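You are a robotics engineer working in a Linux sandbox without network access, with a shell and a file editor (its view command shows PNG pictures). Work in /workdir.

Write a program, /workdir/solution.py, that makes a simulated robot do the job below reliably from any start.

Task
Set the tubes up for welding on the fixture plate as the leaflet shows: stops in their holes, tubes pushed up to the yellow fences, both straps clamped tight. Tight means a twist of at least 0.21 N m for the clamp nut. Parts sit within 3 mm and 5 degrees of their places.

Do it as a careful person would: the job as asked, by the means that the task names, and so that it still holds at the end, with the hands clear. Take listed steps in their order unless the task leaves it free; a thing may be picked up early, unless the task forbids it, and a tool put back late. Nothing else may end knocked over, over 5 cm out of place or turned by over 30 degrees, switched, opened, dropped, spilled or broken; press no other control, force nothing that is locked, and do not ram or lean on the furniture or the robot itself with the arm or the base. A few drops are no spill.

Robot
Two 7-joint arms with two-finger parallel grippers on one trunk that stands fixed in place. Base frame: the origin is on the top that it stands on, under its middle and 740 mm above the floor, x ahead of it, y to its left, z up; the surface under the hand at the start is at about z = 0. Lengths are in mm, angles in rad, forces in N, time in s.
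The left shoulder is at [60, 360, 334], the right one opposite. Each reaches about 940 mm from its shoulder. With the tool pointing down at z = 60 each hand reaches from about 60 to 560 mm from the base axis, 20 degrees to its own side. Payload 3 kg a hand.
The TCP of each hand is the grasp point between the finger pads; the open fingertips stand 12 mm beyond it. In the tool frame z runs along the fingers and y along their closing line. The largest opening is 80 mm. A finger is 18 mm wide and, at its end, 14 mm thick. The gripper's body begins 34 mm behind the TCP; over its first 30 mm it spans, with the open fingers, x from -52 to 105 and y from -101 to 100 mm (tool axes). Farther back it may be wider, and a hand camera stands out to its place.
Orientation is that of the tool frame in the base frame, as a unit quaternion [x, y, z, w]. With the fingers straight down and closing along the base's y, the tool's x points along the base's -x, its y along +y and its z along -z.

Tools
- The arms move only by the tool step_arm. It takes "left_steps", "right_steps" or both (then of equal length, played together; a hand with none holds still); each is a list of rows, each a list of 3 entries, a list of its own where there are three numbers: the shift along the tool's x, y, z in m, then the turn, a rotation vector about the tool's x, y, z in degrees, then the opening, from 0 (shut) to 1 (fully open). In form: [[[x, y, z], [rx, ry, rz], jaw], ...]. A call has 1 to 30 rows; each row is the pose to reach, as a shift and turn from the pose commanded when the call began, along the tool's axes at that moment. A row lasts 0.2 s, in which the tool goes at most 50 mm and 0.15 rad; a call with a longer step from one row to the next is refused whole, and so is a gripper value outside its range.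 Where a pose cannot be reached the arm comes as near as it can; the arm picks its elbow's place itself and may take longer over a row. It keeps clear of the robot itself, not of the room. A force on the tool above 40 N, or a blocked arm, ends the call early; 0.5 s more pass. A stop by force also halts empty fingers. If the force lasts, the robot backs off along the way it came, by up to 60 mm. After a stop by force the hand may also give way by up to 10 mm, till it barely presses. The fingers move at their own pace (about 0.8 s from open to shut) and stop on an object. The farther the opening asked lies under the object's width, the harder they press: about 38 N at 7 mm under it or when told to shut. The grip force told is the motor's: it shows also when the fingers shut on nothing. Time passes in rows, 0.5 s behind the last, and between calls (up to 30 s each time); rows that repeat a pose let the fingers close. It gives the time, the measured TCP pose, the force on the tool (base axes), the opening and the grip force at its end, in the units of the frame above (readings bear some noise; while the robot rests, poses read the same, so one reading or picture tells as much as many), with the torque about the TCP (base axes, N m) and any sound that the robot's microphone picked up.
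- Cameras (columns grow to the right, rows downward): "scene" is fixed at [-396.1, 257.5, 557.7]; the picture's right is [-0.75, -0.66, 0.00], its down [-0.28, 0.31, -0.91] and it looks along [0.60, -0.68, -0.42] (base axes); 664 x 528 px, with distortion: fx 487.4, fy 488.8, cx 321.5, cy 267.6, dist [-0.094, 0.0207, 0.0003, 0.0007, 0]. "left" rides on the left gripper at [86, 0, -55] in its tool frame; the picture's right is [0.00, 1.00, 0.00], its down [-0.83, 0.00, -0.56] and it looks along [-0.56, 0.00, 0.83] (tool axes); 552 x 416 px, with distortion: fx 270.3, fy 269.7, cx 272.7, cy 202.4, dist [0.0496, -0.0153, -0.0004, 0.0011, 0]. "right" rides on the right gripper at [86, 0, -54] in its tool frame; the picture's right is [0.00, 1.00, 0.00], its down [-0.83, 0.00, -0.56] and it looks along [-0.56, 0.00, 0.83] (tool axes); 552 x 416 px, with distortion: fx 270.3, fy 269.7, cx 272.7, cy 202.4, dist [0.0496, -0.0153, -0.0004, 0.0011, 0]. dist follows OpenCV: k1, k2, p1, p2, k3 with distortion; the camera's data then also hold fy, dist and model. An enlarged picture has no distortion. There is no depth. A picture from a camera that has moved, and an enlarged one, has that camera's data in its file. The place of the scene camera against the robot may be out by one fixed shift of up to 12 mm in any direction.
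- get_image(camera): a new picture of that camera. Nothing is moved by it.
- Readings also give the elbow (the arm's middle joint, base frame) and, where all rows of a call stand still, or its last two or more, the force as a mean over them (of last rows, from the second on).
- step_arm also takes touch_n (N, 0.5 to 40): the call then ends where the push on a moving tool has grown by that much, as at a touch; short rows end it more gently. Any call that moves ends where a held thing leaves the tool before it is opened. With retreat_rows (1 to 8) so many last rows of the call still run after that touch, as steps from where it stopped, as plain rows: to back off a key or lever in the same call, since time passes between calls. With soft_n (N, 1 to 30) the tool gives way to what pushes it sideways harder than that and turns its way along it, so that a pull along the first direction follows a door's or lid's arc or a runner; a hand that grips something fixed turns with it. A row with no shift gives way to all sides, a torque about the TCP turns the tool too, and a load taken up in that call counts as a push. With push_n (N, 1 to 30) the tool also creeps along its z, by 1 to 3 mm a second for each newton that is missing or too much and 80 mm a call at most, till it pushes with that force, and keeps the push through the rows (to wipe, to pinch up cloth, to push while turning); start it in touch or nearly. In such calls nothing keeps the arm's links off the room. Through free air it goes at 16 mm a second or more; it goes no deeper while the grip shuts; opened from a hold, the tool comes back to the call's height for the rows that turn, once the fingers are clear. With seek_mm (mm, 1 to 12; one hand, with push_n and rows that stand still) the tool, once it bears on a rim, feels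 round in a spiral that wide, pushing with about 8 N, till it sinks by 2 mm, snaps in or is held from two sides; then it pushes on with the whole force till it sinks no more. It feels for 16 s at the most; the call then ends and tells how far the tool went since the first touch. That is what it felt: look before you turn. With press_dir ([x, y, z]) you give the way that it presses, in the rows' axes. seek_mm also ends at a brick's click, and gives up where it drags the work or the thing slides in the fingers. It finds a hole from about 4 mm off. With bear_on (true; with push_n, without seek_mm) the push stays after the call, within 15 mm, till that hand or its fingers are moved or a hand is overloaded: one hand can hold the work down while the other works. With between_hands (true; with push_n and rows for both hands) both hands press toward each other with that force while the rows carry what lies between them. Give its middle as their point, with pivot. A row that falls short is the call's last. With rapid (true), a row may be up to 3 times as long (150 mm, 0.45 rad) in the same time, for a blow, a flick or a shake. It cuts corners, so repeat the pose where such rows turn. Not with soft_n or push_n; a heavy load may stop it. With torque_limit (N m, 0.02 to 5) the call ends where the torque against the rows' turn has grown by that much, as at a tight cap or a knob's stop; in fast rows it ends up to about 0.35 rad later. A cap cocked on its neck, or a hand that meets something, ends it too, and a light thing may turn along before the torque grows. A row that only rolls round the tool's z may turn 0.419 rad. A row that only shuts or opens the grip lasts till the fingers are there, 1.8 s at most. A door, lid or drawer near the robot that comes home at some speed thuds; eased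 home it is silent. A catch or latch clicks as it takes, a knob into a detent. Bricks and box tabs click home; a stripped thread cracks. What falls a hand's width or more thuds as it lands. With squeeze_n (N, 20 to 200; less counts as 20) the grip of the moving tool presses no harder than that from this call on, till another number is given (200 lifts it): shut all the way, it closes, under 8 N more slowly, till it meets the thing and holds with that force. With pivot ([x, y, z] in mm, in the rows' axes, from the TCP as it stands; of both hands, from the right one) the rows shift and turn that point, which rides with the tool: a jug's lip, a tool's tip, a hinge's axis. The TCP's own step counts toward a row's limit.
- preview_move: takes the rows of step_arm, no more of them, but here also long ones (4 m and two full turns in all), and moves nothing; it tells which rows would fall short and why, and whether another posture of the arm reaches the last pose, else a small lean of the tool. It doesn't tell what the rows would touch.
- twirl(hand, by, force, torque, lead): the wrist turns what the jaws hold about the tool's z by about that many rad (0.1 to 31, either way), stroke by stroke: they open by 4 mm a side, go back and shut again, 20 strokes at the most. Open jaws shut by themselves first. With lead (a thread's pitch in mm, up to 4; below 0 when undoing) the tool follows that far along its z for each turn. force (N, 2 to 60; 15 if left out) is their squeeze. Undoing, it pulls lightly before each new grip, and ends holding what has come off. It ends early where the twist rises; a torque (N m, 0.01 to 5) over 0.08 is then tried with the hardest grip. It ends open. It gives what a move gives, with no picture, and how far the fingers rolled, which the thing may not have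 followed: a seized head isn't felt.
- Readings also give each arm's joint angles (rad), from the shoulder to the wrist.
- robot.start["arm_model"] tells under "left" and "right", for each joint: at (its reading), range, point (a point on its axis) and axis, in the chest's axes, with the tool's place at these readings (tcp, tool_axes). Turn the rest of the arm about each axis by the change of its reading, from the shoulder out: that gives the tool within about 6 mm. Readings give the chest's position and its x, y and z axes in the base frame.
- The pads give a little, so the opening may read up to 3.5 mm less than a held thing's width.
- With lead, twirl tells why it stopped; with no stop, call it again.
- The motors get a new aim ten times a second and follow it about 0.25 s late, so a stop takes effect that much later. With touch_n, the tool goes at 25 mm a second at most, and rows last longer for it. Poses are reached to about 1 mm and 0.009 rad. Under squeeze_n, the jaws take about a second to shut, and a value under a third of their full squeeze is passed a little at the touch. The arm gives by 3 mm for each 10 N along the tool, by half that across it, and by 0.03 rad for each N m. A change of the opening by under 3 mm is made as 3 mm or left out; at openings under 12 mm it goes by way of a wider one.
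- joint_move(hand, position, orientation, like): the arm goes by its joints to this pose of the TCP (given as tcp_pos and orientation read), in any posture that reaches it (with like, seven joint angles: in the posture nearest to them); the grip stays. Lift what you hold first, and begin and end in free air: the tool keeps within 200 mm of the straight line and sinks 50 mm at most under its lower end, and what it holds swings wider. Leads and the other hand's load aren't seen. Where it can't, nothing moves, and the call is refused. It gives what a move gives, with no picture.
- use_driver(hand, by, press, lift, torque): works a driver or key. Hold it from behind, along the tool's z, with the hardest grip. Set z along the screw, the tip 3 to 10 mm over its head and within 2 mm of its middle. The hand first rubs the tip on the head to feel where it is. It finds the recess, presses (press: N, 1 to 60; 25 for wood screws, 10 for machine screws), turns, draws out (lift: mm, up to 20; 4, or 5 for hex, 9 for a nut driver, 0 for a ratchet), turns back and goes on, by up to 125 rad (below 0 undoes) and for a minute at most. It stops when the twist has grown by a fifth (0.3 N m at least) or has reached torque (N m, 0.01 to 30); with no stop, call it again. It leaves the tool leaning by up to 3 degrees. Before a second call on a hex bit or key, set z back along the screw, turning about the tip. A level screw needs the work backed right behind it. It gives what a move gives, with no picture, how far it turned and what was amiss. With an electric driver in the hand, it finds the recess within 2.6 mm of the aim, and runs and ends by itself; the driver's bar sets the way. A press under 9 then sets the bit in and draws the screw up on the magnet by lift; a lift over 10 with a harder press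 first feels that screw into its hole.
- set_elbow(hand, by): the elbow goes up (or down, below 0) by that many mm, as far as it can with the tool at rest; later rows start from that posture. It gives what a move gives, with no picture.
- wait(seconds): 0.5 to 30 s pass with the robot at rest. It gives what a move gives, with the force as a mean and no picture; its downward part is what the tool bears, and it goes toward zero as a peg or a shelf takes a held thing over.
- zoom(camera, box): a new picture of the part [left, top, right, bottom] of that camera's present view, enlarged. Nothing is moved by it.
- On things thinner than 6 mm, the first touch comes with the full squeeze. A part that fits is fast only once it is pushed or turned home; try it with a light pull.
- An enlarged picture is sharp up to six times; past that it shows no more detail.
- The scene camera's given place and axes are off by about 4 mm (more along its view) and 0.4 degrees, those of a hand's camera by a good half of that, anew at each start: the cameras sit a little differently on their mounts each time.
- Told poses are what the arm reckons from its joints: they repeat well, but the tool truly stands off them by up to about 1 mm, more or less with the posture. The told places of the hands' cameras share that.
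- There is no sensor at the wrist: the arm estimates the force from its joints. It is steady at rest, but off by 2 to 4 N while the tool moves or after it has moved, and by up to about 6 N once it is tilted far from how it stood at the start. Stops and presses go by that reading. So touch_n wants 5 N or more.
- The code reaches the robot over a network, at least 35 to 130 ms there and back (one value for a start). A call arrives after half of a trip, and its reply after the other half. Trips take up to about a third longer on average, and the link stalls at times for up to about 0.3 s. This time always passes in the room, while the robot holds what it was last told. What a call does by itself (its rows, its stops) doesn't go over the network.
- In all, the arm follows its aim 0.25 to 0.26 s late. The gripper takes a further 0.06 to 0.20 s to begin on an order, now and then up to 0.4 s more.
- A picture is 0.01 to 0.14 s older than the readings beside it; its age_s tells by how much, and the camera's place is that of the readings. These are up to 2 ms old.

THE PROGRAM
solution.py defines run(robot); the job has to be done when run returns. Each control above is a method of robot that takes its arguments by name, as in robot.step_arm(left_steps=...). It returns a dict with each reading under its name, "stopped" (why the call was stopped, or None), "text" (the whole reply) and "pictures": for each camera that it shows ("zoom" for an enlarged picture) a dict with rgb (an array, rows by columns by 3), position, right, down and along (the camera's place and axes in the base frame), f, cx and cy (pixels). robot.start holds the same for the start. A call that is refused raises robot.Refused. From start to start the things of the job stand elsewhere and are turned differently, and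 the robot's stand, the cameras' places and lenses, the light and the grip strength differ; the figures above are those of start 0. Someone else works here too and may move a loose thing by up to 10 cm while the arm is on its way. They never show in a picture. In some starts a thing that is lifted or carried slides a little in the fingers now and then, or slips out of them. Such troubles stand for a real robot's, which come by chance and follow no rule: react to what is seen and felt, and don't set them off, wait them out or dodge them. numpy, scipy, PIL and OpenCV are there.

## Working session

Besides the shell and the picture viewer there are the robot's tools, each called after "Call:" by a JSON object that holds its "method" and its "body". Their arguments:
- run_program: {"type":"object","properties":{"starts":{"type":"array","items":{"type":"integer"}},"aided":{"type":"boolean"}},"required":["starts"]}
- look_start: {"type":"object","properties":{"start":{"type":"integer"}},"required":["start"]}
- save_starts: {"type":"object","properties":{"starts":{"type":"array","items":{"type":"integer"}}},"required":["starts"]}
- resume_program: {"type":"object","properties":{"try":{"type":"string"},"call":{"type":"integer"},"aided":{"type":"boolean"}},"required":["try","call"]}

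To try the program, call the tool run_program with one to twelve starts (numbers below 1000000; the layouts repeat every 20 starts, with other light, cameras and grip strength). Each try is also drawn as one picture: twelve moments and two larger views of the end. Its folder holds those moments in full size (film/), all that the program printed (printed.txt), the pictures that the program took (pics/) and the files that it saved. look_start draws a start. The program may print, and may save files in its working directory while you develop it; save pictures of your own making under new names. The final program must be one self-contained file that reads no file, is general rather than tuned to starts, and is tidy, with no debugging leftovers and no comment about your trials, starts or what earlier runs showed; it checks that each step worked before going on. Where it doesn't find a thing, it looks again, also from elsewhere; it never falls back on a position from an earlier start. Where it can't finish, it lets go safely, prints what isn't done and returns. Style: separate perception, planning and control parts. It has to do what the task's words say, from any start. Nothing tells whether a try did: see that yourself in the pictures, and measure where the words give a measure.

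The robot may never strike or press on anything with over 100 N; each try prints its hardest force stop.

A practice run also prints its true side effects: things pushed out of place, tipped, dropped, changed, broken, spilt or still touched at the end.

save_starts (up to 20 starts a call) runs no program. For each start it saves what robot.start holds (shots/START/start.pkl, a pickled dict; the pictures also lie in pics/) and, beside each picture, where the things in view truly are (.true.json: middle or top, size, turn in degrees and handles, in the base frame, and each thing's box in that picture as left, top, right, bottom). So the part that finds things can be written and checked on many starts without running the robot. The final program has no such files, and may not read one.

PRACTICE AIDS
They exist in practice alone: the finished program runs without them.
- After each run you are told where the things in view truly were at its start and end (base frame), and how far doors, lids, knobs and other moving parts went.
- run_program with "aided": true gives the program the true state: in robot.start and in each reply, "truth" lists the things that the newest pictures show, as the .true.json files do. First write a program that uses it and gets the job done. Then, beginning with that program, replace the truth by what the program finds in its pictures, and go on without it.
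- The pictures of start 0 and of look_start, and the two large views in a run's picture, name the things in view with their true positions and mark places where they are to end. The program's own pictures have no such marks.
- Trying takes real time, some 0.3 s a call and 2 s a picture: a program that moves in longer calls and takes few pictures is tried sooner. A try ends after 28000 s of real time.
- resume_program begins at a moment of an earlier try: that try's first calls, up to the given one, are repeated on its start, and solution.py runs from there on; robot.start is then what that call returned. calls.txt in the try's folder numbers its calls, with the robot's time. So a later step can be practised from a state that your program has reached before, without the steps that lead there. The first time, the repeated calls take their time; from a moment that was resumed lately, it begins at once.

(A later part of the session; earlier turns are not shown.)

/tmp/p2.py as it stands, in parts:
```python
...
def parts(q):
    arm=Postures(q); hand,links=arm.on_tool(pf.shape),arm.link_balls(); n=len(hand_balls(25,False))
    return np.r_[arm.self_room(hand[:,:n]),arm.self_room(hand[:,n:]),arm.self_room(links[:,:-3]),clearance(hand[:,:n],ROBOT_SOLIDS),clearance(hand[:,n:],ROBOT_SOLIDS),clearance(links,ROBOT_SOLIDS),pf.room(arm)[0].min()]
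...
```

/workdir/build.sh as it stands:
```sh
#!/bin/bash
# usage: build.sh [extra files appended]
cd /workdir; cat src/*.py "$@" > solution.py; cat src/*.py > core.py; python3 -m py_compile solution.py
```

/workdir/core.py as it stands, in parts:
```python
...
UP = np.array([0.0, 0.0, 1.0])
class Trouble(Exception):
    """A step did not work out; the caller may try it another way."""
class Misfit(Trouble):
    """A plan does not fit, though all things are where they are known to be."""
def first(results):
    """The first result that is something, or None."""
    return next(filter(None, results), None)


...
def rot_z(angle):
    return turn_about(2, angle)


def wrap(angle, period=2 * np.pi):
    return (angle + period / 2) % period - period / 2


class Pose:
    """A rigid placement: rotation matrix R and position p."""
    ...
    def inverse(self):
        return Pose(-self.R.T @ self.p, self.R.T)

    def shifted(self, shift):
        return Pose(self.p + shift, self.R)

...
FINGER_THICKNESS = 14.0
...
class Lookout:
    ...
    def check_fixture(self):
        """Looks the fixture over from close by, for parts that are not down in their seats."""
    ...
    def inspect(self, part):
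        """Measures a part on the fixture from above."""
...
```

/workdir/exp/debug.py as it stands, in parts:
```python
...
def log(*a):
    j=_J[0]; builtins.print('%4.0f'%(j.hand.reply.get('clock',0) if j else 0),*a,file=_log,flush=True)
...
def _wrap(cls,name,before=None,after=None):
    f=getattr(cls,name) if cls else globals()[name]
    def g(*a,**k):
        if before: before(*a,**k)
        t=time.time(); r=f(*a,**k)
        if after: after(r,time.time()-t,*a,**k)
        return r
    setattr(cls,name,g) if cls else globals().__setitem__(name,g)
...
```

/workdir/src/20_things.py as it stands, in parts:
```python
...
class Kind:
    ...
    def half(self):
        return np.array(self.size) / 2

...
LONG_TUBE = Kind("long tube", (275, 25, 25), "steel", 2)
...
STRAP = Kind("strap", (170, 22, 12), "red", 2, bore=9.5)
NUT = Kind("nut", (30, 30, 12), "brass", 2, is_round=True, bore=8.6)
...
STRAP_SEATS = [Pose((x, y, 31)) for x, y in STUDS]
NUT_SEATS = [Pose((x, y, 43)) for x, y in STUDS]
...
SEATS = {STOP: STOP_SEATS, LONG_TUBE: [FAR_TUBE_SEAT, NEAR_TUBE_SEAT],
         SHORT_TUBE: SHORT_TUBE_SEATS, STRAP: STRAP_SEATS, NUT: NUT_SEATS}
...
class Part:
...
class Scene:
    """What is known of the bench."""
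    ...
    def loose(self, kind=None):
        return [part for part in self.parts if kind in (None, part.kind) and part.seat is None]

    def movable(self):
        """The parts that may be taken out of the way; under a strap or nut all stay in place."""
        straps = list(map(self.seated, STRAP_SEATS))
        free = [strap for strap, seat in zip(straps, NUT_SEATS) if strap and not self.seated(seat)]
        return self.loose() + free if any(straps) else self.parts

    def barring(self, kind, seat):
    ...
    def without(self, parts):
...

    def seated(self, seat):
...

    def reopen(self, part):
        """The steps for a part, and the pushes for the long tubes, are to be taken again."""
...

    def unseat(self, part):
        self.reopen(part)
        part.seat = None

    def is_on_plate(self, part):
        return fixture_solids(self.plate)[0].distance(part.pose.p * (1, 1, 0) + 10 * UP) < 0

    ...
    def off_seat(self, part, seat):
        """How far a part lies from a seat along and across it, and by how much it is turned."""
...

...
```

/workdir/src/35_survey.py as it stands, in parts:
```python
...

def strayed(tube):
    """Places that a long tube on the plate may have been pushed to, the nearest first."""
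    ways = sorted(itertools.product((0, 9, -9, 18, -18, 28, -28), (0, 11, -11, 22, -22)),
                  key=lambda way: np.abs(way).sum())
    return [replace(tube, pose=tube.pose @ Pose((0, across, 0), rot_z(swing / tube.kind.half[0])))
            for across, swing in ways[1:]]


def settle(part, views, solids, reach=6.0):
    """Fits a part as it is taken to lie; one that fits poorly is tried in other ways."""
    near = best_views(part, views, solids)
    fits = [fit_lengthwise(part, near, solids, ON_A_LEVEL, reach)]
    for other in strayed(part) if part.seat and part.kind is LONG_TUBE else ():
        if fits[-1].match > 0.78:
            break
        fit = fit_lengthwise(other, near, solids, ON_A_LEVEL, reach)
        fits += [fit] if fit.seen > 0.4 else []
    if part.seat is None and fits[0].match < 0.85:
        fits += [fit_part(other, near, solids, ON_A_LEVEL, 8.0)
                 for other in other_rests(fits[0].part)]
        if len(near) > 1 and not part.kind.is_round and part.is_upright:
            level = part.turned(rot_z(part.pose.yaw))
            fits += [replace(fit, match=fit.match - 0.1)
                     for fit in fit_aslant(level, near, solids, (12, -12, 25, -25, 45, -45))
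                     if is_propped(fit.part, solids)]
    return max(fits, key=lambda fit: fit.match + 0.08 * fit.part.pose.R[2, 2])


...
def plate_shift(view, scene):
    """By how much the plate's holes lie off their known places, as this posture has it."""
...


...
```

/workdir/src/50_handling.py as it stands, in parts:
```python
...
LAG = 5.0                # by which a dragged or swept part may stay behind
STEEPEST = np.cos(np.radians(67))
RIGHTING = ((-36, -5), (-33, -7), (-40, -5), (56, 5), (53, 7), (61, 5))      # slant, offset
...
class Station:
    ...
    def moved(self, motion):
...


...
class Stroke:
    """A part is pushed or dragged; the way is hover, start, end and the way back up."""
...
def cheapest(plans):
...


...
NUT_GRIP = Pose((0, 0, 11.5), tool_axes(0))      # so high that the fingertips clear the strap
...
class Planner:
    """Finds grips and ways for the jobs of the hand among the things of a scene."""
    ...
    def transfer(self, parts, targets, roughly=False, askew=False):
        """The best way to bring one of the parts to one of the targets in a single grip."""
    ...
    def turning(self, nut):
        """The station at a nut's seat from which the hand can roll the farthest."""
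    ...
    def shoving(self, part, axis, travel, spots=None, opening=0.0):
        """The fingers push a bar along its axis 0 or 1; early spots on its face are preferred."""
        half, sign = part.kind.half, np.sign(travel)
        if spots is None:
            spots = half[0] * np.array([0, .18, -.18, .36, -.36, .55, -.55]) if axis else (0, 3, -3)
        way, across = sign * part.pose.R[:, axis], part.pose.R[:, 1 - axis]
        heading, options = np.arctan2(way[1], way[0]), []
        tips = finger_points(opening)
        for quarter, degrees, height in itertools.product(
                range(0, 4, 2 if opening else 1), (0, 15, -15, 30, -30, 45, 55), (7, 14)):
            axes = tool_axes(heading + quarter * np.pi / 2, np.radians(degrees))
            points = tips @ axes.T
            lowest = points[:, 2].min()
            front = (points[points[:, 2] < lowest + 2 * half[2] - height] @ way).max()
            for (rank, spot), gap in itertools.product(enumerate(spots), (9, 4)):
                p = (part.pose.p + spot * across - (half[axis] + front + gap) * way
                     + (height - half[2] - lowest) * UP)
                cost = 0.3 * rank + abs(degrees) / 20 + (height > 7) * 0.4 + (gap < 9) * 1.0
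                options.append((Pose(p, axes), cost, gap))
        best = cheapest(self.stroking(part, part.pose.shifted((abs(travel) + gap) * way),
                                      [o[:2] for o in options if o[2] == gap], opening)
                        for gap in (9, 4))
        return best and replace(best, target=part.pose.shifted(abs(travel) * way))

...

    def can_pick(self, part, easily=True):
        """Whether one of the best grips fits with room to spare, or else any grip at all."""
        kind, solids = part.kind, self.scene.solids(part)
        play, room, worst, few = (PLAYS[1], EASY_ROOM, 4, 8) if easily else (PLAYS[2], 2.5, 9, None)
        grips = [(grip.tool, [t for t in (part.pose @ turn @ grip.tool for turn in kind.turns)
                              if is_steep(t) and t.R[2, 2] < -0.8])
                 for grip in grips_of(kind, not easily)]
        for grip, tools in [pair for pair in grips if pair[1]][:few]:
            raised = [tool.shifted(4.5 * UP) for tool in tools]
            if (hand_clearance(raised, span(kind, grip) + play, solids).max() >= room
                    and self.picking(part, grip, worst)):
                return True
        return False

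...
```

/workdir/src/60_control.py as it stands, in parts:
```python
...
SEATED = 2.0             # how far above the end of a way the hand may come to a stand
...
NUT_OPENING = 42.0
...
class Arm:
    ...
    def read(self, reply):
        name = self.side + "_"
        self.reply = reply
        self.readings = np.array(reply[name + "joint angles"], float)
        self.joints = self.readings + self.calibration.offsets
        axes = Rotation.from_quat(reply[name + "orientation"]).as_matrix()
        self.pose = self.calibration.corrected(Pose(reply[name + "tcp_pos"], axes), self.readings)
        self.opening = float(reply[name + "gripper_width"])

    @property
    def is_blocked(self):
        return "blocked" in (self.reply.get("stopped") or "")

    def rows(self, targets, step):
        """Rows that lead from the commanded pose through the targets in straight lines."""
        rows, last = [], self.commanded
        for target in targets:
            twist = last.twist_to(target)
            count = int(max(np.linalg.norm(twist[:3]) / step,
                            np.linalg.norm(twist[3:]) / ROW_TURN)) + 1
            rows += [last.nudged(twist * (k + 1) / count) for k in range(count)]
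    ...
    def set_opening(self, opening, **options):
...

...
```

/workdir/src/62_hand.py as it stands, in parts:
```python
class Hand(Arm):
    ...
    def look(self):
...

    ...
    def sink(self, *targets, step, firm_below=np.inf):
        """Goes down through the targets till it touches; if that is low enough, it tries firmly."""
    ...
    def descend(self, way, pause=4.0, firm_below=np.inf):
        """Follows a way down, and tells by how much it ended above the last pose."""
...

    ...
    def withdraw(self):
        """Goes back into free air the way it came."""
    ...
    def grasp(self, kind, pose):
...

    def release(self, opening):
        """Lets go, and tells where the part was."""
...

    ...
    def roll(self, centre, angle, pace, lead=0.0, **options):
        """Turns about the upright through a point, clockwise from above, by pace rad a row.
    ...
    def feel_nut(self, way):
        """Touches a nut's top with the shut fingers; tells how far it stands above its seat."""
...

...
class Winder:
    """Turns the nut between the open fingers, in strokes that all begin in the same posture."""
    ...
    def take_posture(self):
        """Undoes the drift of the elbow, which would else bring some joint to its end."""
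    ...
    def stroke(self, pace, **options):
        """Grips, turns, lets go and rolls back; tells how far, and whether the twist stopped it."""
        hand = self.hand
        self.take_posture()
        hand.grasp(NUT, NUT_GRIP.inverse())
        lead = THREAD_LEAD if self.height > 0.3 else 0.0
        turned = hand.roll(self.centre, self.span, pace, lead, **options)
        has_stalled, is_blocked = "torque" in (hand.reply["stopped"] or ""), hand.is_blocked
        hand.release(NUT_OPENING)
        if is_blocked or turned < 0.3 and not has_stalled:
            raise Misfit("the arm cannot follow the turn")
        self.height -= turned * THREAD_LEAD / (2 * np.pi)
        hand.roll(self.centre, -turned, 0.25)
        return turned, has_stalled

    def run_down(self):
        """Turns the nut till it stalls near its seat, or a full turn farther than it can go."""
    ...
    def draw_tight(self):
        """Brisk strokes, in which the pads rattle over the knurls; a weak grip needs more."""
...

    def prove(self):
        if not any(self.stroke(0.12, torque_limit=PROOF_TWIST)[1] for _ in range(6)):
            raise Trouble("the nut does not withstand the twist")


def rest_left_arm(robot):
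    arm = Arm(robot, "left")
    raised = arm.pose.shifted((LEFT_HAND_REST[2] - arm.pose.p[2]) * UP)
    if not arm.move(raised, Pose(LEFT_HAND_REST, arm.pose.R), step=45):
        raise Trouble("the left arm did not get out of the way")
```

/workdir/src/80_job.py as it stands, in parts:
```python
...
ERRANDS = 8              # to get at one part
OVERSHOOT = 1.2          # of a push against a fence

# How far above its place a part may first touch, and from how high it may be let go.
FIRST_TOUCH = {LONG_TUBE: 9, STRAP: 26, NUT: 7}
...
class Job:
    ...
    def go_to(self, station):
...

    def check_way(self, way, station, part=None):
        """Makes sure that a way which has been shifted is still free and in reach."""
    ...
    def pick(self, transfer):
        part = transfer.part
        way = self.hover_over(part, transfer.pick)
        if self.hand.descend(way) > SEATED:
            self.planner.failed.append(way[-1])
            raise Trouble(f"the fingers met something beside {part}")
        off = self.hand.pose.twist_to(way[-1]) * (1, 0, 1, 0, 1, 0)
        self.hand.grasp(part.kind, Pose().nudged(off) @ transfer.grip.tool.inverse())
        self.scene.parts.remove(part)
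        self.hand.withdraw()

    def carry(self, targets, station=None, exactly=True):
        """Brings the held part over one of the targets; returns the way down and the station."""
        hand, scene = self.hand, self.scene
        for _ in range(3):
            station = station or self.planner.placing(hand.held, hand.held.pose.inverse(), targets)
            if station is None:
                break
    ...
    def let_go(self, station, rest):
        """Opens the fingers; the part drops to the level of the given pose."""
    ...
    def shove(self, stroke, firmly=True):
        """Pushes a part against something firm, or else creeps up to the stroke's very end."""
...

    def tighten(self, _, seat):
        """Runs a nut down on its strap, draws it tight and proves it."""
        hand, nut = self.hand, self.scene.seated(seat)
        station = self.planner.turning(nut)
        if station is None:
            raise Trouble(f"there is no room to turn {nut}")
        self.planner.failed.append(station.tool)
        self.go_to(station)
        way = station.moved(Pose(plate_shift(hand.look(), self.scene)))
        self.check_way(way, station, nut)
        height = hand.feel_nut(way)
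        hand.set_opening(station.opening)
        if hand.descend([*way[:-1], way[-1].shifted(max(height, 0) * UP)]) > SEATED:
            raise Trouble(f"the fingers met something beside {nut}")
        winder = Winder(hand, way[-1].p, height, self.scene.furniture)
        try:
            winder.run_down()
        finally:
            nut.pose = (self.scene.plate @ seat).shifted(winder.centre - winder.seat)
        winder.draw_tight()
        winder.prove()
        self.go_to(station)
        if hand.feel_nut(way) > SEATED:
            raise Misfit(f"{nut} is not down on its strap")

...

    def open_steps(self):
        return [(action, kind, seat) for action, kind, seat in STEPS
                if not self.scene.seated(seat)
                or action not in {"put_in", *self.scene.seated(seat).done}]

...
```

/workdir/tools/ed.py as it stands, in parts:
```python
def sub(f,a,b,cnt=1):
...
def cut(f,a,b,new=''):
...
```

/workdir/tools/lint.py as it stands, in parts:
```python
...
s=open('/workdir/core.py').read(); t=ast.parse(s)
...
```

```bash
cd /workdir && sed -n 150,356p src/30_views.py
```

```text
        half = np.array(solid.half)
        start, way = (starts - solid.pose.p) @ solid.pose.R, directions @ solid.pose.R + 1e-9
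        a, b = (-half - start) / way, (half - start) / way
        enter, leave = np.maximum(np.minimum(a, b).max(1), 0.5), np.maximum(a, b).min(1)
        if solid.rounding:
            flat = (way[:, :2] ** 2).sum(1)
            nearest = np.clip(-(start[:, :2] * way[:, :2]).sum(1) / flat, enter, leave)
            miss = np.linalg.norm(start[:, :2] + nearest[:, None] * way[:, :2], axis=1)
            leave = np.where(miss < half[0], leave, -1)
        run = np.where(enter < leave, np.minimum(run, enter), run)
    return run


@dataclass
class Edges:
    """Points on edges, with the direction across each edge as the eye sees it."""
    points: np.ndarray
    across: np.ndarray       # away from the thing
    outer: np.ndarray        # whether the background lies beyond the edge

    def __getitem__(self, chosen):
        return Edges(self.points[chosen], self.across[chosen], self.outer[chosen])

    @staticmethod
    def joined(pieces):
        return Edges(*(np.concatenate([getattr(piece, name) for piece in pieces])
                       for name in ("points", "across", "outer")))


def edge_piece(frame, eye, points, along, away, outer):
    """Edge points given in a frame, from the direction along the edge and one away from it."""
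    across = unit(np.cross(along, points - frame.inverse()(eye)))
    across = across * np.sign((across * away).sum(-1, keepdims=True) + 1e-9)
    return Edges(frame(points), across @ frame.R.T, np.broadcast_to(outer, len(points)))


def circle(count):
    angles = np.arange(count) * 2 * np.pi / count
    return np.c_[np.cos(angles), np.sin(angles), np.zeros(count)]


def turned_edges(frame, eye, profile):
    """The outline of a convex turned shape and the rim of its top; profile lists (r, z) upward."""
    local, radial, pieces = frame.inverse()(eye), circle(28), []
    slopes = [(b[1] - a[1], a[0] - b[0]) for a, b in zip(profile, profile[1:])]
    normals = [unit(r * radial + z * UP) for r, z in [(0, -1), *slopes, (0, 1)]]
    for k, (radius, z) in enumerate(profile):
        points = radius * radial + z * UP
        below, above = (((local - points) * n).sum(1) > 0 for n in normals[k:k + 2])
        outer = below != above
        away = np.where(outer[:, None], normals[k] + normals[k + 1], radial)
        piece = edge_piece(frame, eye, points, np.cross(UP, radial), away, outer)
        pieces.append(piece[outer | (above & (k == len(profile) - 1))])
    (radius, low), (_, high) = profile[:2]
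    if np.hypot(*local[:2]) > radius:
        spread = np.arccos(radius / np.hypot(*local[:2]))
        for angle in np.arctan2(local[1], local[0]) + np.array([spread, -spread]):
            away = rot_z(angle)[:, 0]
            line = radius * away + np.outer(np.arange(low + 1.5, high - 1, 3), UP)
            pieces.append(edge_piece(frame, eye, line, UP, away, True))
    return Edges.joined(pieces)


def bar_edges(solid, eye):
    """The outline of a box."""
    half, local, axes, pieces = np.array(solid.half), solid.pose.inverse()(eye), np.eye(3), []
    for k, a, b in itertools.product(range(3), (1, -1), (1, -1)):
        i, j = (k + 1) % 3, (k + 2) % 3
        if (a * local[i] > half[i]) != (b * local[j] > half[j]):
            away = a * axes[i] + b * axes[j]
            spots = np.linspace(-1, 1, (int(half[0] / 3), 7, 3)[k]) * (half[k] - 2)
            pieces.append(edge_piece(solid.pose, eye, away * half + np.outer(spots, axes[k]),
                                     axes[k], away, True))
    return Edges.joined(pieces)


def top_edges(solid, eye):
    """The edges of a tube's top; its sides mirror the bench and cannot be told from it."""
    (length, width, height), (x, y, _), pieces = solid.half, np.eye(3), []
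    for side in (1, -1):
        line = np.outer(np.linspace(4 - length, length - 4, int(length / 3)), x)
        corner = (0, side * (width - TUBE_CORNER), height - TUBE_CORNER)
        pieces.append(edge_piece(solid.pose, eye, line + corner, x, side * y, True))
        line = np.outer(np.linspace(4 - width, width - 4, 7), y)
        pieces.append(edge_piece(solid.pose, eye, line + (side * length, 0, height), y, side * x,
                                 side * solid.pose.inverse()(eye)[0] < length))
    return Edges.joined(pieces)


def bore_edges(frame, eye, radius, count=16):
    """The rim of a hole round the frame's origin."""
    radial = circle(count)
    return edge_piece(frame, eye, radius * radial, np.cross(UP, radial), -radial, False)


def part_edges(part, eye):
    kind, solids = part.kind, part.solids
    if kind is STOP:
        pieces = []
        for profile, other in zip(STOP_PROFILES, solids[::-1]):
            piece = turned_edges(part.pose, eye, profile)
            beyond = piece.points + 1.5 * piece.across
            way = unit(eye - beyond)
            hidden = np.isfinite(free_run(beyond - 60 * way, way, [other]))
            pieces.append(piece[~hidden | (~piece.outer & (other is solids[1]))])
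    elif kind is NUT:
        pieces = [turned_edges(part.pose, eye, NUT_PROFILE)]
    else:
        pieces = [(bar_edges if kind is STRAP else top_edges)(solids[0], eye)]
    if kind.bore and part.is_upright:
        pieces.append(bore_edges(part.pose @ Pose(kind.half[2] * UP), eye, kind.bore / 2))
    return Edges.joined(pieces)


def find_edges(view, edges, colour, reach):
    """How far across from each expected edge the picture has one, and whether it has one."""
    pixel = np.maximum(view.pixel_size(edges.points), SOFT_OUTLINE * (colour == "blue"))
    count = int(np.clip(2 * reach / np.median(pixel), 5, 60))
    steps = np.arange(-count - 4, count + 5) / 2
    line = edges.points[:, None] + (pixel[:, None] * steps)[..., None] * edges.across[:, None]
    light, chroma, inside, free = view.sample(line, view.light, view.chroma,
                                              view.colours[colour or "steel"], view.open)
    slope = np.linalg.norm(light[:, 5:-3] - light[:, 3:-5], axis=-1)
    contrast = slope / (light[:, 4:-4].mean(-1) + 0.02)
    fitting = in_view = (free[:, :-8] > 0.99) & (free[:, 8:] > 0.99)
    if colour:
        ends = 1 - (0.6 if colour == "steel" else 0.9) * inside[:, 8:] * edges.outer[:, None]
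        fitting = fitting * inside[:, :-8] * ends
    if colour not in (None, "steel"):
        change = np.linalg.norm(chroma[:, 5:-3] - chroma[:, 3:-5], axis=-1)
        glaring = (contrast * inside[:, :-8]).max(1) > np.maximum(GLARE, 6 * change.max(1))
        fitting[glaring] = (in_view * inside[:, :-8])[glaring]
        by_colour = edges.outer & ~glaring
        slope[by_colour], contrast[by_colour] = change[by_colour], 2 * change[by_colour]
    peak = np.zeros(slope.shape, bool)
    peak[:, 1:-1] = (slope[:, 1:-1] >= slope[:, :-2]) & (slope[:, 1:-1] >= slope[:, 2:])
    strength = np.minimum(contrast, 0.7) * fitting * peak
    best = (strength * np.exp(-(steps[4:-4] * 2 / count) ** 2)).argmax(1).clip(1, 2 * count - 1)
    rows = np.arange(len(best))
    before, at, after = (slope[rows, best + d] for d in (-1, 0, 1))
    between_samples = np.clip((before - after) / (2 * (before - 2 * at + after) - 1e-9), -0.5, 0.5)
    return (best - count + between_samples) / 2 * pixel, strength[rows, best] > 0.055


@dataclass
class Fit:
    part: Part
    match: float             # the share of the outline in view that the pictures bear out
    seen: float              # the share of the outline that is in view, in the best picture
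    ends: float = UNSEEN_ENDS    # as match, for the edges that fix a bar along its length


def fit_part(part, views, solids, freedom, reach, axes=None):
    """Moves a part till its outline matches the views.

    freedom holds standard deviations for shifts and turns along the axes given.
    """
    axes, freedom = np.eye(3) if axes is None else axes, np.array(freedom, float)
    pose, moved = part.pose, np.zeros(6)
    solids = [s for s in solids if s.distance(pose.p) < 350]
    for share in (1, 1, 0.6, 0.35, 0.2, 0):
        rows, gaps, found, sizes, outer, seen = [], [], [], [], [], 0.0
        for view in views:
            edges = part_edges(Part(part.kind, pose), view.eye)
            pixel = view.pixel_size(edges.points)[:, None]
            visible = view.sees(edges.points + 2 * pixel * edges.across + 0.5 * UP, solids)
            visible &= view.sees(edges.points - 2 * pixel * edges.across, [])
            seen = max(seen, visible[edges.outer].mean())
            if visible.sum() >= 4:
                edges = edges[visible]
                gap, is_there = find_edges(view, edges, part.kind.colour, reach * share)
                rows.append(np.c_[edges.across @ axes,
                                  np.cross(edges.points - pose.p, edges.across) @ axes])
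                gaps, found = gaps + [gap], found + [is_there]
                sizes, outer = sizes + [pixel[visible, 0]], outer + [edges.outer]
        if not rows:
            return Fit(part, 0.0, seen)
        rows, gaps, found, sizes, outer = map(np.concatenate, (rows, gaps, found, sizes, outer))
        noise, step = 0.25 + 0.6 * sizes, np.zeros(6)
        for narrowing in (1, 0.4, 0.2):
            width = noise + narrowing * reach * share + TUBE_SHEEN * (part.kind.colour == "steel")
            weight = found / noise ** 2 / (1 + ((gaps - rows @ step) / width) ** 2) ** 2 / 4
            stiffness = rows.T @ (weight[:, None] * rows) + np.diag(1 / freedom ** 2)
            step = np.linalg.solve(stiffness, rows.T @ (weight * gaps) - moved / freedom ** 2)
        moved += step
        pose = Pose(pose.p + axes @ step[:3],
                    Rotation.from_rotvec(axes @ step[3:]).as_matrix() @ pose.R)
    close = found & (np.abs(gaps - rows @ step) < np.maximum(2.2 * noise, 1.1))
    fit = Fit(Part(part.kind, pose, part.seat), close[outer].mean() if outer.any() else 0.0, seen)
    lengthwise = rows[:, :3] @ axes.T @ pose.R[:, 0]
    ends = [close[end].mean() for end in (lengthwise > 0.3, lengthwise < -0.3) if end.sum() > 3]
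    if ends and not part.kind.is_round and (part.seat is None or part.kind is LONG_TUBE):
        fit.ends = (np.mean(ends) + min(ends)) / 2
        fit.match = min(fit.match, 0.3 + fit.ends)
    return fit


def fit_lengthwise(part, *arguments):
    """As fit_part; a bar whose sides are found, but not its ends, is tried further along."""
    fit = fit_part(part, *arguments)
    if fit.ends < 0.55 and fit.match >= 0.3 + fit.ends:
        for along in (10, -10, 20, -20, 31, -31, 42, -42):
            shifted = replace(fit.part, pose=fit.part.pose @ Pose((along, 0, 0)))
            other = fit_part(shifted, *arguments)
            if other.ends > 0.7 and other.match > fit.match + 0.1:
                return other
    return fit
```

```bash
cd /workdir && sed -n 326,372p runs/046_start155/log.txt | cut -c1-230; grep -n "class Pose" -A22 src/10_geometry.py | head -40; grep -n "def wrap" -A4 src/10_geometry.py; cat tools/resume.py
```

```text
1547 == put_in strap [ -50. -150.   31.] ck17
1547 pick the strap at (314, -415) cost 1.4 0.3 0.3 (295,-401,59.1 y-35 p0) -> (291,-415,59.1 y0 p0) open 38.0 38.0
1558   settle v100 strap m 0.79 s 0.87 d [ 0.61  0.11 -0.  ] at [ 314.97 -414.57   51.08] e 1.00
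1563   descend gap -0.2 off [-0.18  0.52] cmd [-0.22  0.56  0.01] deg 0.17 F [ 1.1 -2.2  0.8] 
1565   play False [ 294.74 -400.41   61.38] want [ 295.21 -400.08  114.08] F [-1.2  2.  11.6] in row 2 : passed its limit at 63 N (the readings are from after the stop)
1566   play False [ 294.64 -400.2    64.48] want [ 295.21 -400.08  114.08] F [ 1.5 -3.2 19.4] in row 3 : passed its limit at 46 N (the readings are from after the stop)
1566   picked w 21.3 F [ 1.5 -3.2 19.4]
1567   swing False [-1.39  0.16  1.28  2.71  2.75 -0.41 -2.89] [-1.    0.23  1.    2.75  2.46 -0.32 -2.07] stopped (right hand): the held thing left the tool; the commanded pose is now the measured one
1567 PRINT Looking again: the strap is not in the fingers.
1600   review v106 True lo(-0.8,-0.9,0.2) lo(-1.2,-0.4,0.0) sh(-0.1,-1.1,0.1) sh(0.5,0.8,0.3) sh(0.4,0.0,0.2) st(1.2,-0.6,0.2)
1600 stock v106 17s [0, 0, 0, 1, 0] plate [ 365.06 -265.3    20.08] clutter [[536.0, -123.0, 19.0], [543.0, 2.0, 11.0], [565.0, -24.0, 13.0], [584.0, -82.0, 25.0], [624.0, -27.0, 13.0], [-32.0, -594.0, 62.0]]
1600 == put_in strap [ -50. -150.   31.] ck18
1600 pick the strap at (315, -414) cost 1.4 0.3 0.3 (295,-400,59.1 y-35 p0) -> (291,-415,59.1 y0 p0) open 38.0 38.0
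1625   settle v107 strap m 0.76 s 0.87 d [-0.22 -0.19 -0.  ] at [ 314.81 -414.18   51.08] e 1.00
1630   descend gap -0.0 off [ 0.35 -0.4 ] cmd [ 0.45 -0.02  0.1 ] deg 0.26 F [ 0.8 -1.6 -1.2] 
1632   play False [ 295.54 -400.72   60.58] want [ 295.74 -400.24  114.08] F [0.  1.5 1.7] in row 2 : passed its limit at 55 N (the readings are from after the stop)
1633   play False [ 295.24 -400.82   61.58] want [ 295.74 -400.24  114.08] F [ 1.1 -0.2 -0.2] in row 3 : passed its limit at 42 N (the readings are from after the stop)
1633   picked w 21.6 F [ 1.1 -0.2 -0.2]
1638   swing False [-1.24 -0.07  1.03  2.52  2.29 -0.34 -2.09] [-0.93  0.26  0.99  2.79  2.25 -0.27 -1.78] stopped (right hand): the force on the tool passed its limit at 50 N (the readings are from after the stop); the commanded 
1639 PRINT Looking again: the arm met something on its way (stopped (right hand): the force on the tool passed its limit at 50 N (the readings are from after the stop); the commanded pose is now the measured one).
1643   swing False [-0.78 -0.06  1.25  2.84  2.41 -0.26 -1.83] [-0.92  0.23  1.02  2.81  2.25 -0.26 -1.79] stopped (right hand): the force on the tool passed its limit at 62 N (the readings are from after the stop); the commanded 
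1643 PRINT Once more: the strap is not in the fingers.
1666   review v113 True lo(-0.4,-0.8,0.3) lo(-1.0,-0.1,0.0) sh(0.4,-0.5,0.4) sh(0.7,0.9,0.3) sh(0.5,0.1,0.0) st(-0.6,-0.2,0.1)
1666 stock v113 17s [0, 0, 0, 1, 0] plate [ 365.06 -265.3    20.08] clutter [[543.0, -1.0, 15.0]]
1666 == put_in strap [ -50. -150.   31.] ck19
1666 pick the strap at (315, -414) cost 1.4 0.3 0.3 (296,-400,59.1 y-35 p0) -> (291,-415,59.1 y0 p0) open 38.0 38.0
1691   settle v114 strap m 0.79 s 0.87 d [-0.21 -0.29 -0.  ] at [ 315.01 -414.27   51.08] e 1.00
1696   descend gap 0.4 off [-0.02  0.13] cmd [-0.18  0.06  0.21] deg 0.32 F [ 0.5 -2.  -1.6] 
1698   play False [ 294.84 -400.41   63.68] want [ 295.27 -400.29  114.08] F [ 3.  -2.4 12.8] in row 2 : passed its limit at 54 N (the readings are from after the stop)
1700   play False [ 295.46 -401.04   84.4 ] want [ 295.27 -400.29  114.08] F [ 1.6 -2.4 -2.8] in row 5 : the held thing left the tool
1700 PRINT Looking again: the strap is not in the fingers.
1723   review v120 True lo(-0.8,-0.9,0.2) lo(-1.1,-0.3,0.0) sh(-0.0,-0.9,0.2) sh(0.1,0.7,0.2) sh(0.8,-0.1,0.0) st(1.3,-0.6,0.3)
1723 stock v120 16s [0, 0, 0, 1, 0] plate [ 365.06 -265.3    20.08] clutter [[545.0, -126.0, 19.0], [562.0, 25.0, 11.0], [556.0, -43.0, 13.0], [560.0, -18.0, 11.0], [643.0, -13.0, 15.0]]
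1723 == put_in strap [ -50. -150.   31.] ck20
1723 pick the strap at (315, -414) cost 1.4 0.2 0.3 (334,-428,60.6 y144 p3) -> (291,-415,59.1 y0 p0) open 38.0 38.0
1746   settle v121 strap m 0.55 s 0.87 d [-1.52  0.35  0.  ] at [ 313.35 -413.68   51.5 ] e 0.25
1746 PRINT Looking again: the strap at (315, -414) is no longer there.
1768   review v127 True lo(-0.4,-0.9,0.2) lo(-0.9,-0.3,0.1) sh(-0.1,-0.5,0.2) sh(0.6,0.7,0.3) sh(1.3,-0.0,0.1) st(-0.7,-0.3,0.0)
1768 stock v127 12s [0, 0, 0, 1, 0] plate [ 365.06 -265.3    20.08] clutter [[631.0, -7.0, 21.0]]
1768 == put_in strap [ -50. -150.   31.] ck21
1768 pick the strap at (314, -415) cost 1.4 0.2 0.3 (333,-429,60.6 y-36 p-3) -> (291,-415,59.1 y179 p0) open 38.0 38.0
1788   settle v128 strap m 0.87 s 0.64 d [-5.67  3.44  0.  ] at [ 308.81 -411.3    51.5 ] e 1.00
1794   descend gap 0.3 off [-0.42 -0.22] cmd [-0.28 -0.19  0.17] deg 0.43 F [ 1.1 -1.4 -1.7] 
1796   play False [ 330.61 -425.45   61.25] want [ 327.85 -425.02  115.63] F [ 1.2 -1.8 -1.9] in row 3 : passed its limit at 50 N (the readings are from after the stop)
1797   play False [ 330.61 -425.55   61.35] want [ 327.85 -425.02  115.63] F [-0.3 -1.  -1.7] in row 3 : passed its limit at 56 N (the readings are from after the stop)
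1797   picked w 21.6 F [-0.3 -1.  -1.7]
1798   swing False [-0.74  0.23  0.72  2.7   2.25 -0.3  -1.61] [-0.69  0.28  0.69  2.69  2.25 -0.26 -1.68] stopped (right hand): the force on the tool passed its limit at 52 N (the readings are from after the stop); the commanded 
52:class Pose:
53-    """A rigid placement: rotation matrix R and position p."""
54-
55-    def __init__(self, p=(0.0, 0.0, 0.0), R=None):
56-        self.p = np.array(p, float)
57-        self.R = np.eye(3) if R is None else np.array(R, float)
58-
59-    def __matmul__(self, other):
60-        return Pose(self.p + self.R @ other.p, self.R @ other.R)
61-
62-    def __call__(self, points):
63-        return np.asarray(points, float) @ self.R.T + self.p
64-
65-    def inverse(self):
66-        return Pose(-self.R.T @ self.p, self.R.T)
67-
68-    def shifted(self, shift):
69-        return Pose(self.p + shift, self.R)
70-
71-    def nudged(self, twist):
72-        """Moved by a shift and a rotation vector, both along its own axes."""
73-        return self @ Pose(twist[:3], Rotation.from_rotvec(twist[3:]).as_matrix())
74-
48:def wrap(angle, period=2 * np.pi):
49-    return (angle + period / 2) % period - period / 2
50-
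51-
52-class Pose:
# usage: resume.py RUN_startS CK [extras] -> builds solution.py that resumes at a checkpoint; prints the call number
import sys,glob,pickle,base64,subprocess
d=glob.glob('/workdir/runs/%s*'%sys.argv[1])[0]; raw=open(d+'/ck%s.pkl'%sys.argv[2],'rb').read(); clock=pickle.loads(raw)['clock']
open('/tmp/ck.py','w').write('\nCHECKPOINT=%r\n'%base64.b64encode(raw))
subprocess.run(['./build.sh','/tmp/ck.py','exp/debug.py']+sys.argv[3:],cwd='/workdir')
L=[l.split() for l in open(d+'/calls.txt') if l[0].isdigit()]
print(d.split('/')[-1],'call',[l for l in L if float(l[1])<=clock+0.051 and l[3] not in('get_image','zoom','preview_move')][-1])
```

```bash
cd /workdir && cat > /tmp/e1.py <<'E'
exec(open('tools/ed.py').read())
f='src/20_things.py'
sub(f,'''        straps = list(map(self.seated, STRAP_SEATS))
        free = [strap for strap, seat in zip(straps, NUT_SEATS) if strap and not self.seated(seat)]
        return self.loose() + free if any(straps) else self.parts
''','''        straps = list(filter(None, map(self.seated, STRAP_SEATS)))
        free = [strap for strap in straps if not self.nut_over(strap)]
        return self.loose() + free if straps else self.parts

    def nut_over(self, part):
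        """A nut that holds a strap or a long tube down, or None."""
        return first(self.seated(seat) for seat, under in zip(NUT_SEATS, STRAP_SEATS)
                     if part.seat in (under, *SEATS[LONG_TUBE]))
''')
sub(f,'''    def unseat(self, part):
        self.reopen(part)
        part.seat = None
''','''    def unseat(self, part):
        """A part counts as loose again, unless a nut holds it down."""
        self.reopen(part)
        if not self.nut_over(part):
            part.seat = None
''')
f='src/35_survey.py'
sub(f,'''def strayed(tube):
    """Places that a long tube on the plate may have been pushed to, the nearest first."""
    ways = sorted(itertools.product((0, 9, -9, 18, -18, 28, -28), (0, 11, -11, 22, -22)),
                  key=lambda way: np.abs(way).sum())
    return [replace(tube, pose=tube.pose @ Pose((0, across, 0), rot_z(swing / tube.kind.half[0])))
            for across, swing in ways[1:]]
''','''def strayed(bar):
    """Where a long tube on the plate or a strap on its stud may have got to, the nearest first."""
    shifts, swings = (([0], range(-135, 135, 9)) if bar.kind is STRAP
                      else ((0, 9, -9, 18, -18, 28, -28), (0, 11, -11, 22, -22)))
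    ways = sorted(itertools.product(shifts, swings), key=lambda way: np.abs(way).sum())
    return [replace(bar, pose=bar.pose @ Pose((0, across, 0), rot_z(swing / bar.kind.half[0])))
            for across, swing in ways[1:]]
''')
sub(f,'''strayed(part) if part.seat and part.kind is LONG_TUBE else ():''','''strayed(part) if part.seat and part.kind in (LONG_TUBE, STRAP) else ():''')
f='src/50_handling.py'
sub(f,'''                range(0, 4, 2 if opening else 1), (0, 15, -15, 30, -30, 45, 55), (7, 14)):
''','''                range(0, 4, 2 if opening else 1), (0, 15, -15, 30, -30, 45, 55),
                range(7, part.kind.size[2] - 4, 7)):
''')
sub(f,'''    def can_pick(self, part, easily=True):
''','''    def squaring(self, strap):
        """A push near an end that turns a strap about its stud, toward its place."""
        turn = np.clip(wrap(self.scene.plate.yaw - strap.pose.yaw, np.pi), -0.35, 0.35)
        target = Pose(strap.pose.p, rot_z(strap.pose.yaw + turn))
        planner, strokes = Planner(self.scene.without([strap]), self.failed), []
        for side in (1, -1):
            travel = side * (STRAP_LEVER + FINGER_THICKNESS) * np.tan(turn)
            square = Part(STRAP, target @ Pose((0, -travel, 0)))
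            strokes.append(planner.shoving(square, 1, travel, [side * STRAP_LEVER]))
        stroke = cheapest(strokes)
        return stroke and Stroke(strap, stroke.station, target)

    def can_pick(self, part, easily=True):
''')
sub(f,'''STEEPEST = ''','''STRAP_LEVER = 62.0       # from its stud to where a strap is pushed round
STEEPEST = ''')
f='src/60_control.py'
sub(f,'''    @property
    def is_blocked(self):
        return "blocked" in (self.reply.get("stopped") or "")
''','''    def was_stopped(self, cause):
        return cause in (self.reply.get("stopped") or "")

    @property
    def is_blocked(self):
        return self.was_stopped("blocked")
''')
f='src/62_hand.py'
sub(f,'''"torque" in (hand.reply["stopped"] or ""), hand.is_blocked''','''hand.was_stopped("torque"), hand.is_blocked''')
sub(f,'''            raise Trouble("the nut does not withstand the twist")
''','''            raise Trouble("the nut does not withstand the twist")

    def loosen(self):
        """Turns the nut back by some two turns, in brisk strokes."""
        hand = self.hand
        for _ in range(round(4 * np.pi / self.span)):
            self.take_posture()
            turned = hand.roll(self.centre, self.span, 0.25)
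            hand.grasp(NUT, NUT_GRIP.inverse())
            hand.roll(self.centre, -turned, 0.4)
            hand.release(NUT_OPENING)
''')
f='src/80_job.py'
sub(f,'''        self.scene.parts.remove(part)
        self.hand.withdraw()
''','''        self.scene.parts.remove(part)
        self.hand.withdraw()
        if self.hand.was_stopped("passed its limit"):
            self.planner.failed.append(way[-1])
            self.hand.way_out = way[-2::-1]
            self.hand.sink(way[-1], step=3)
            self.let_go(transfer.pick, part.pose)
            raise Trouble(f"{part} does not come up")
''')
cut(f,'''    def tighten(self, _, seat):''','''    def open_steps(self):''','''    def reach_round(self, nut):
        """Brings the open fingers round a nut; returns their winder, the station and the way."""
        hand, station = self.hand, self.planner.turning(nut)
        if station is None:
            raise Trouble(f"there is no room to turn {nut}")
        self.planner.failed.append(station.tool)
        self.go_to(station)
        way = station.moved(Pose(plate_shift(hand.look(), self.scene)))
        self.check_way(way, station, nut)
        height = hand.feel_nut(way)
        hand.set_opening(station.opening)
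        if hand.descend([*way[:-1], way[-1].shifted(max(height, 0) * UP)]) > SEATED:
            raise Trouble(f"the fingers met something beside {nut}")
        return Winder(hand, way[-1].p, height, self.scene.furniture), station, way

    def tighten(self, _, seat):
        """Runs a nut down on its strap, draws it tight and proves it."""
        nut = self.scene.seated(seat)
        winder, station, way = self.reach_round(nut)
        try:
            winder.run_down()
        finally:
            nut.pose = (self.scene.plate @ seat).shifted(winder.centre - winder.seat)
        winder.draw_tight()
        winder.prove()
        self.go_to(station)
        if self.hand.feel_nut(way) > SEATED:
            raise Misfit(f"{nut} is not down on its strap")

    def square(self, strap):
        """Eases the nut on a strap that has turned under it, and pushes the strap straight."""
        nut = self.scene.nut_over(strap)
        nut.done.clear()
        winder = self.reach_round(nut)[0]
        if winder.height < SEATED:
            winder.loosen()
        for _ in range(7):
            self.lookout.inspect(strap)
            if self.scene.off_seat(strap, strap.seat)[2] < ASKEW / 2:
                return
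            stroke = self.planner.squaring(strap)
            if stroke:
                self.shove(stroke, firmly=False)
        raise Trouble(f"{strap} does not come straight")

    def look_over(self, *_):
        self.lookout.check_fixture()

    def check(self, *_):
        """Measures all parts on the fixture, and opens the steps again for those that are off."""
        scene = self.scene
        self.look_over()
        for part in scene.parts:
            if part.seat is not None and not part.kind.is_round:
                along, across, turn = scene.off_seat(part, part.seat)
                if np.hypot(along, across) > ASIDE or turn > ASKEW:
                    if part.kind is not STRAP:
                        scene.reopen(part)
                    elif turn > ASKEW and scene.nut_over(part):
                        self.square(part)
                    else:
                        scene.unseat(part)
                    raise Misfit(f"{part} was {np.hypot(along, across):.1f} mm and "
                                 f"{np.degrees(turn):.1f} degrees off")

''')
sub(f,'''OVERSHOOT = 1.2          # of a push against a fence
''','''OVERSHOOT = 1.2          # of a push against a fence
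ASIDE, ASKEW = 2.6, np.radians(4)        # by which a part may be seen off its place
''')
E
python3 /tmp/e1.py && cat tools/ed.py && grep -n "def open_steps" src/80_job.py && cat > exp/twist.py <<'E'

# development: turns the straps under their loose nuts, to try the recovery
STEPS=STEPS+[("check", NUT, NUT_SEATS[-1])]
_tw=[]
def _twist(j,k,seat):
    if seat in _tw: return
    _tw.append(seat); i=NUT_SEATS.index(seat); strap=j.scene.seated(STRAP_SEATS[i]); plate=j.scene.plate
    for a in ((-0.3,-0.6),(0.2,))[i]:
        j.scene.plate=plate@Pose(R=rot_z(a)); st=j.planner.squaring(strap); j.scene.plate=plate
        j.shove(st,firmly=False)
    strap.pose=plate@strap.seat
_wrap(Job,'tighten',_twist)
_wrap(Job,'square',lambda j,s:log('== square',s,np.degrees(s.pose.yaw)))
_off=Scene.off_seat
Scene.off_seat=lambda sc,p,s:(0,0,0) if p.kind is LONG_TUBE and p.seat else _off(sc,p,s)
E
./build.sh exp/debug.py exp/nut3.py exp/twist.py && python3 tools/lint.py
```

```text
def sub(f,a,b,cnt=1):
    f='/workdir/src/'+f if '/' not in f else f
    s=open(f).read(); assert a in s,(f,a); open(f,'w').write(s.replace(a,b,cnt))
def cut(f,a,b,new=''):
    f='/workdir/src/'+f if '/' not in f else f
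    s=open(f).read(); i=s.index(a); j=s.index(b,i) if b else len(s); open(f,'w').write(s[:i]+new+s[j:])
392:    def open_steps(self):
0 long lines; max 0
```

```bash
cd /workdir && sed -i '/^STEPS=/d;/_off/d' exp/twist.py && ./build.sh exp/debug.py exp/twist.py && cat exp/twist.py
```

```text
# development: turns the straps under their loose nuts, to try the recovery
_tw=[]
def _twist(j,k,seat):
    if seat in _tw: return
    _tw.append(seat); i=NUT_SEATS.index(seat); strap=j.scene.seated(STRAP_SEATS[i]); plate=j.scene.plate
    for a in ((-0.3,-0.6),(0.2,))[i]:
        j.scene.plate=plate@Pose(R=rot_z(a)); st=j.planner.squaring(strap); j.scene.plate=plate
        j.shove(st,firmly=False)
    strap.pose=plate@strap.seat
_wrap(Job,'tighten',_twist)
_wrap(Job,'square',lambda j,s:log('== square',s,np.degrees(s.pose.yaw)))
```

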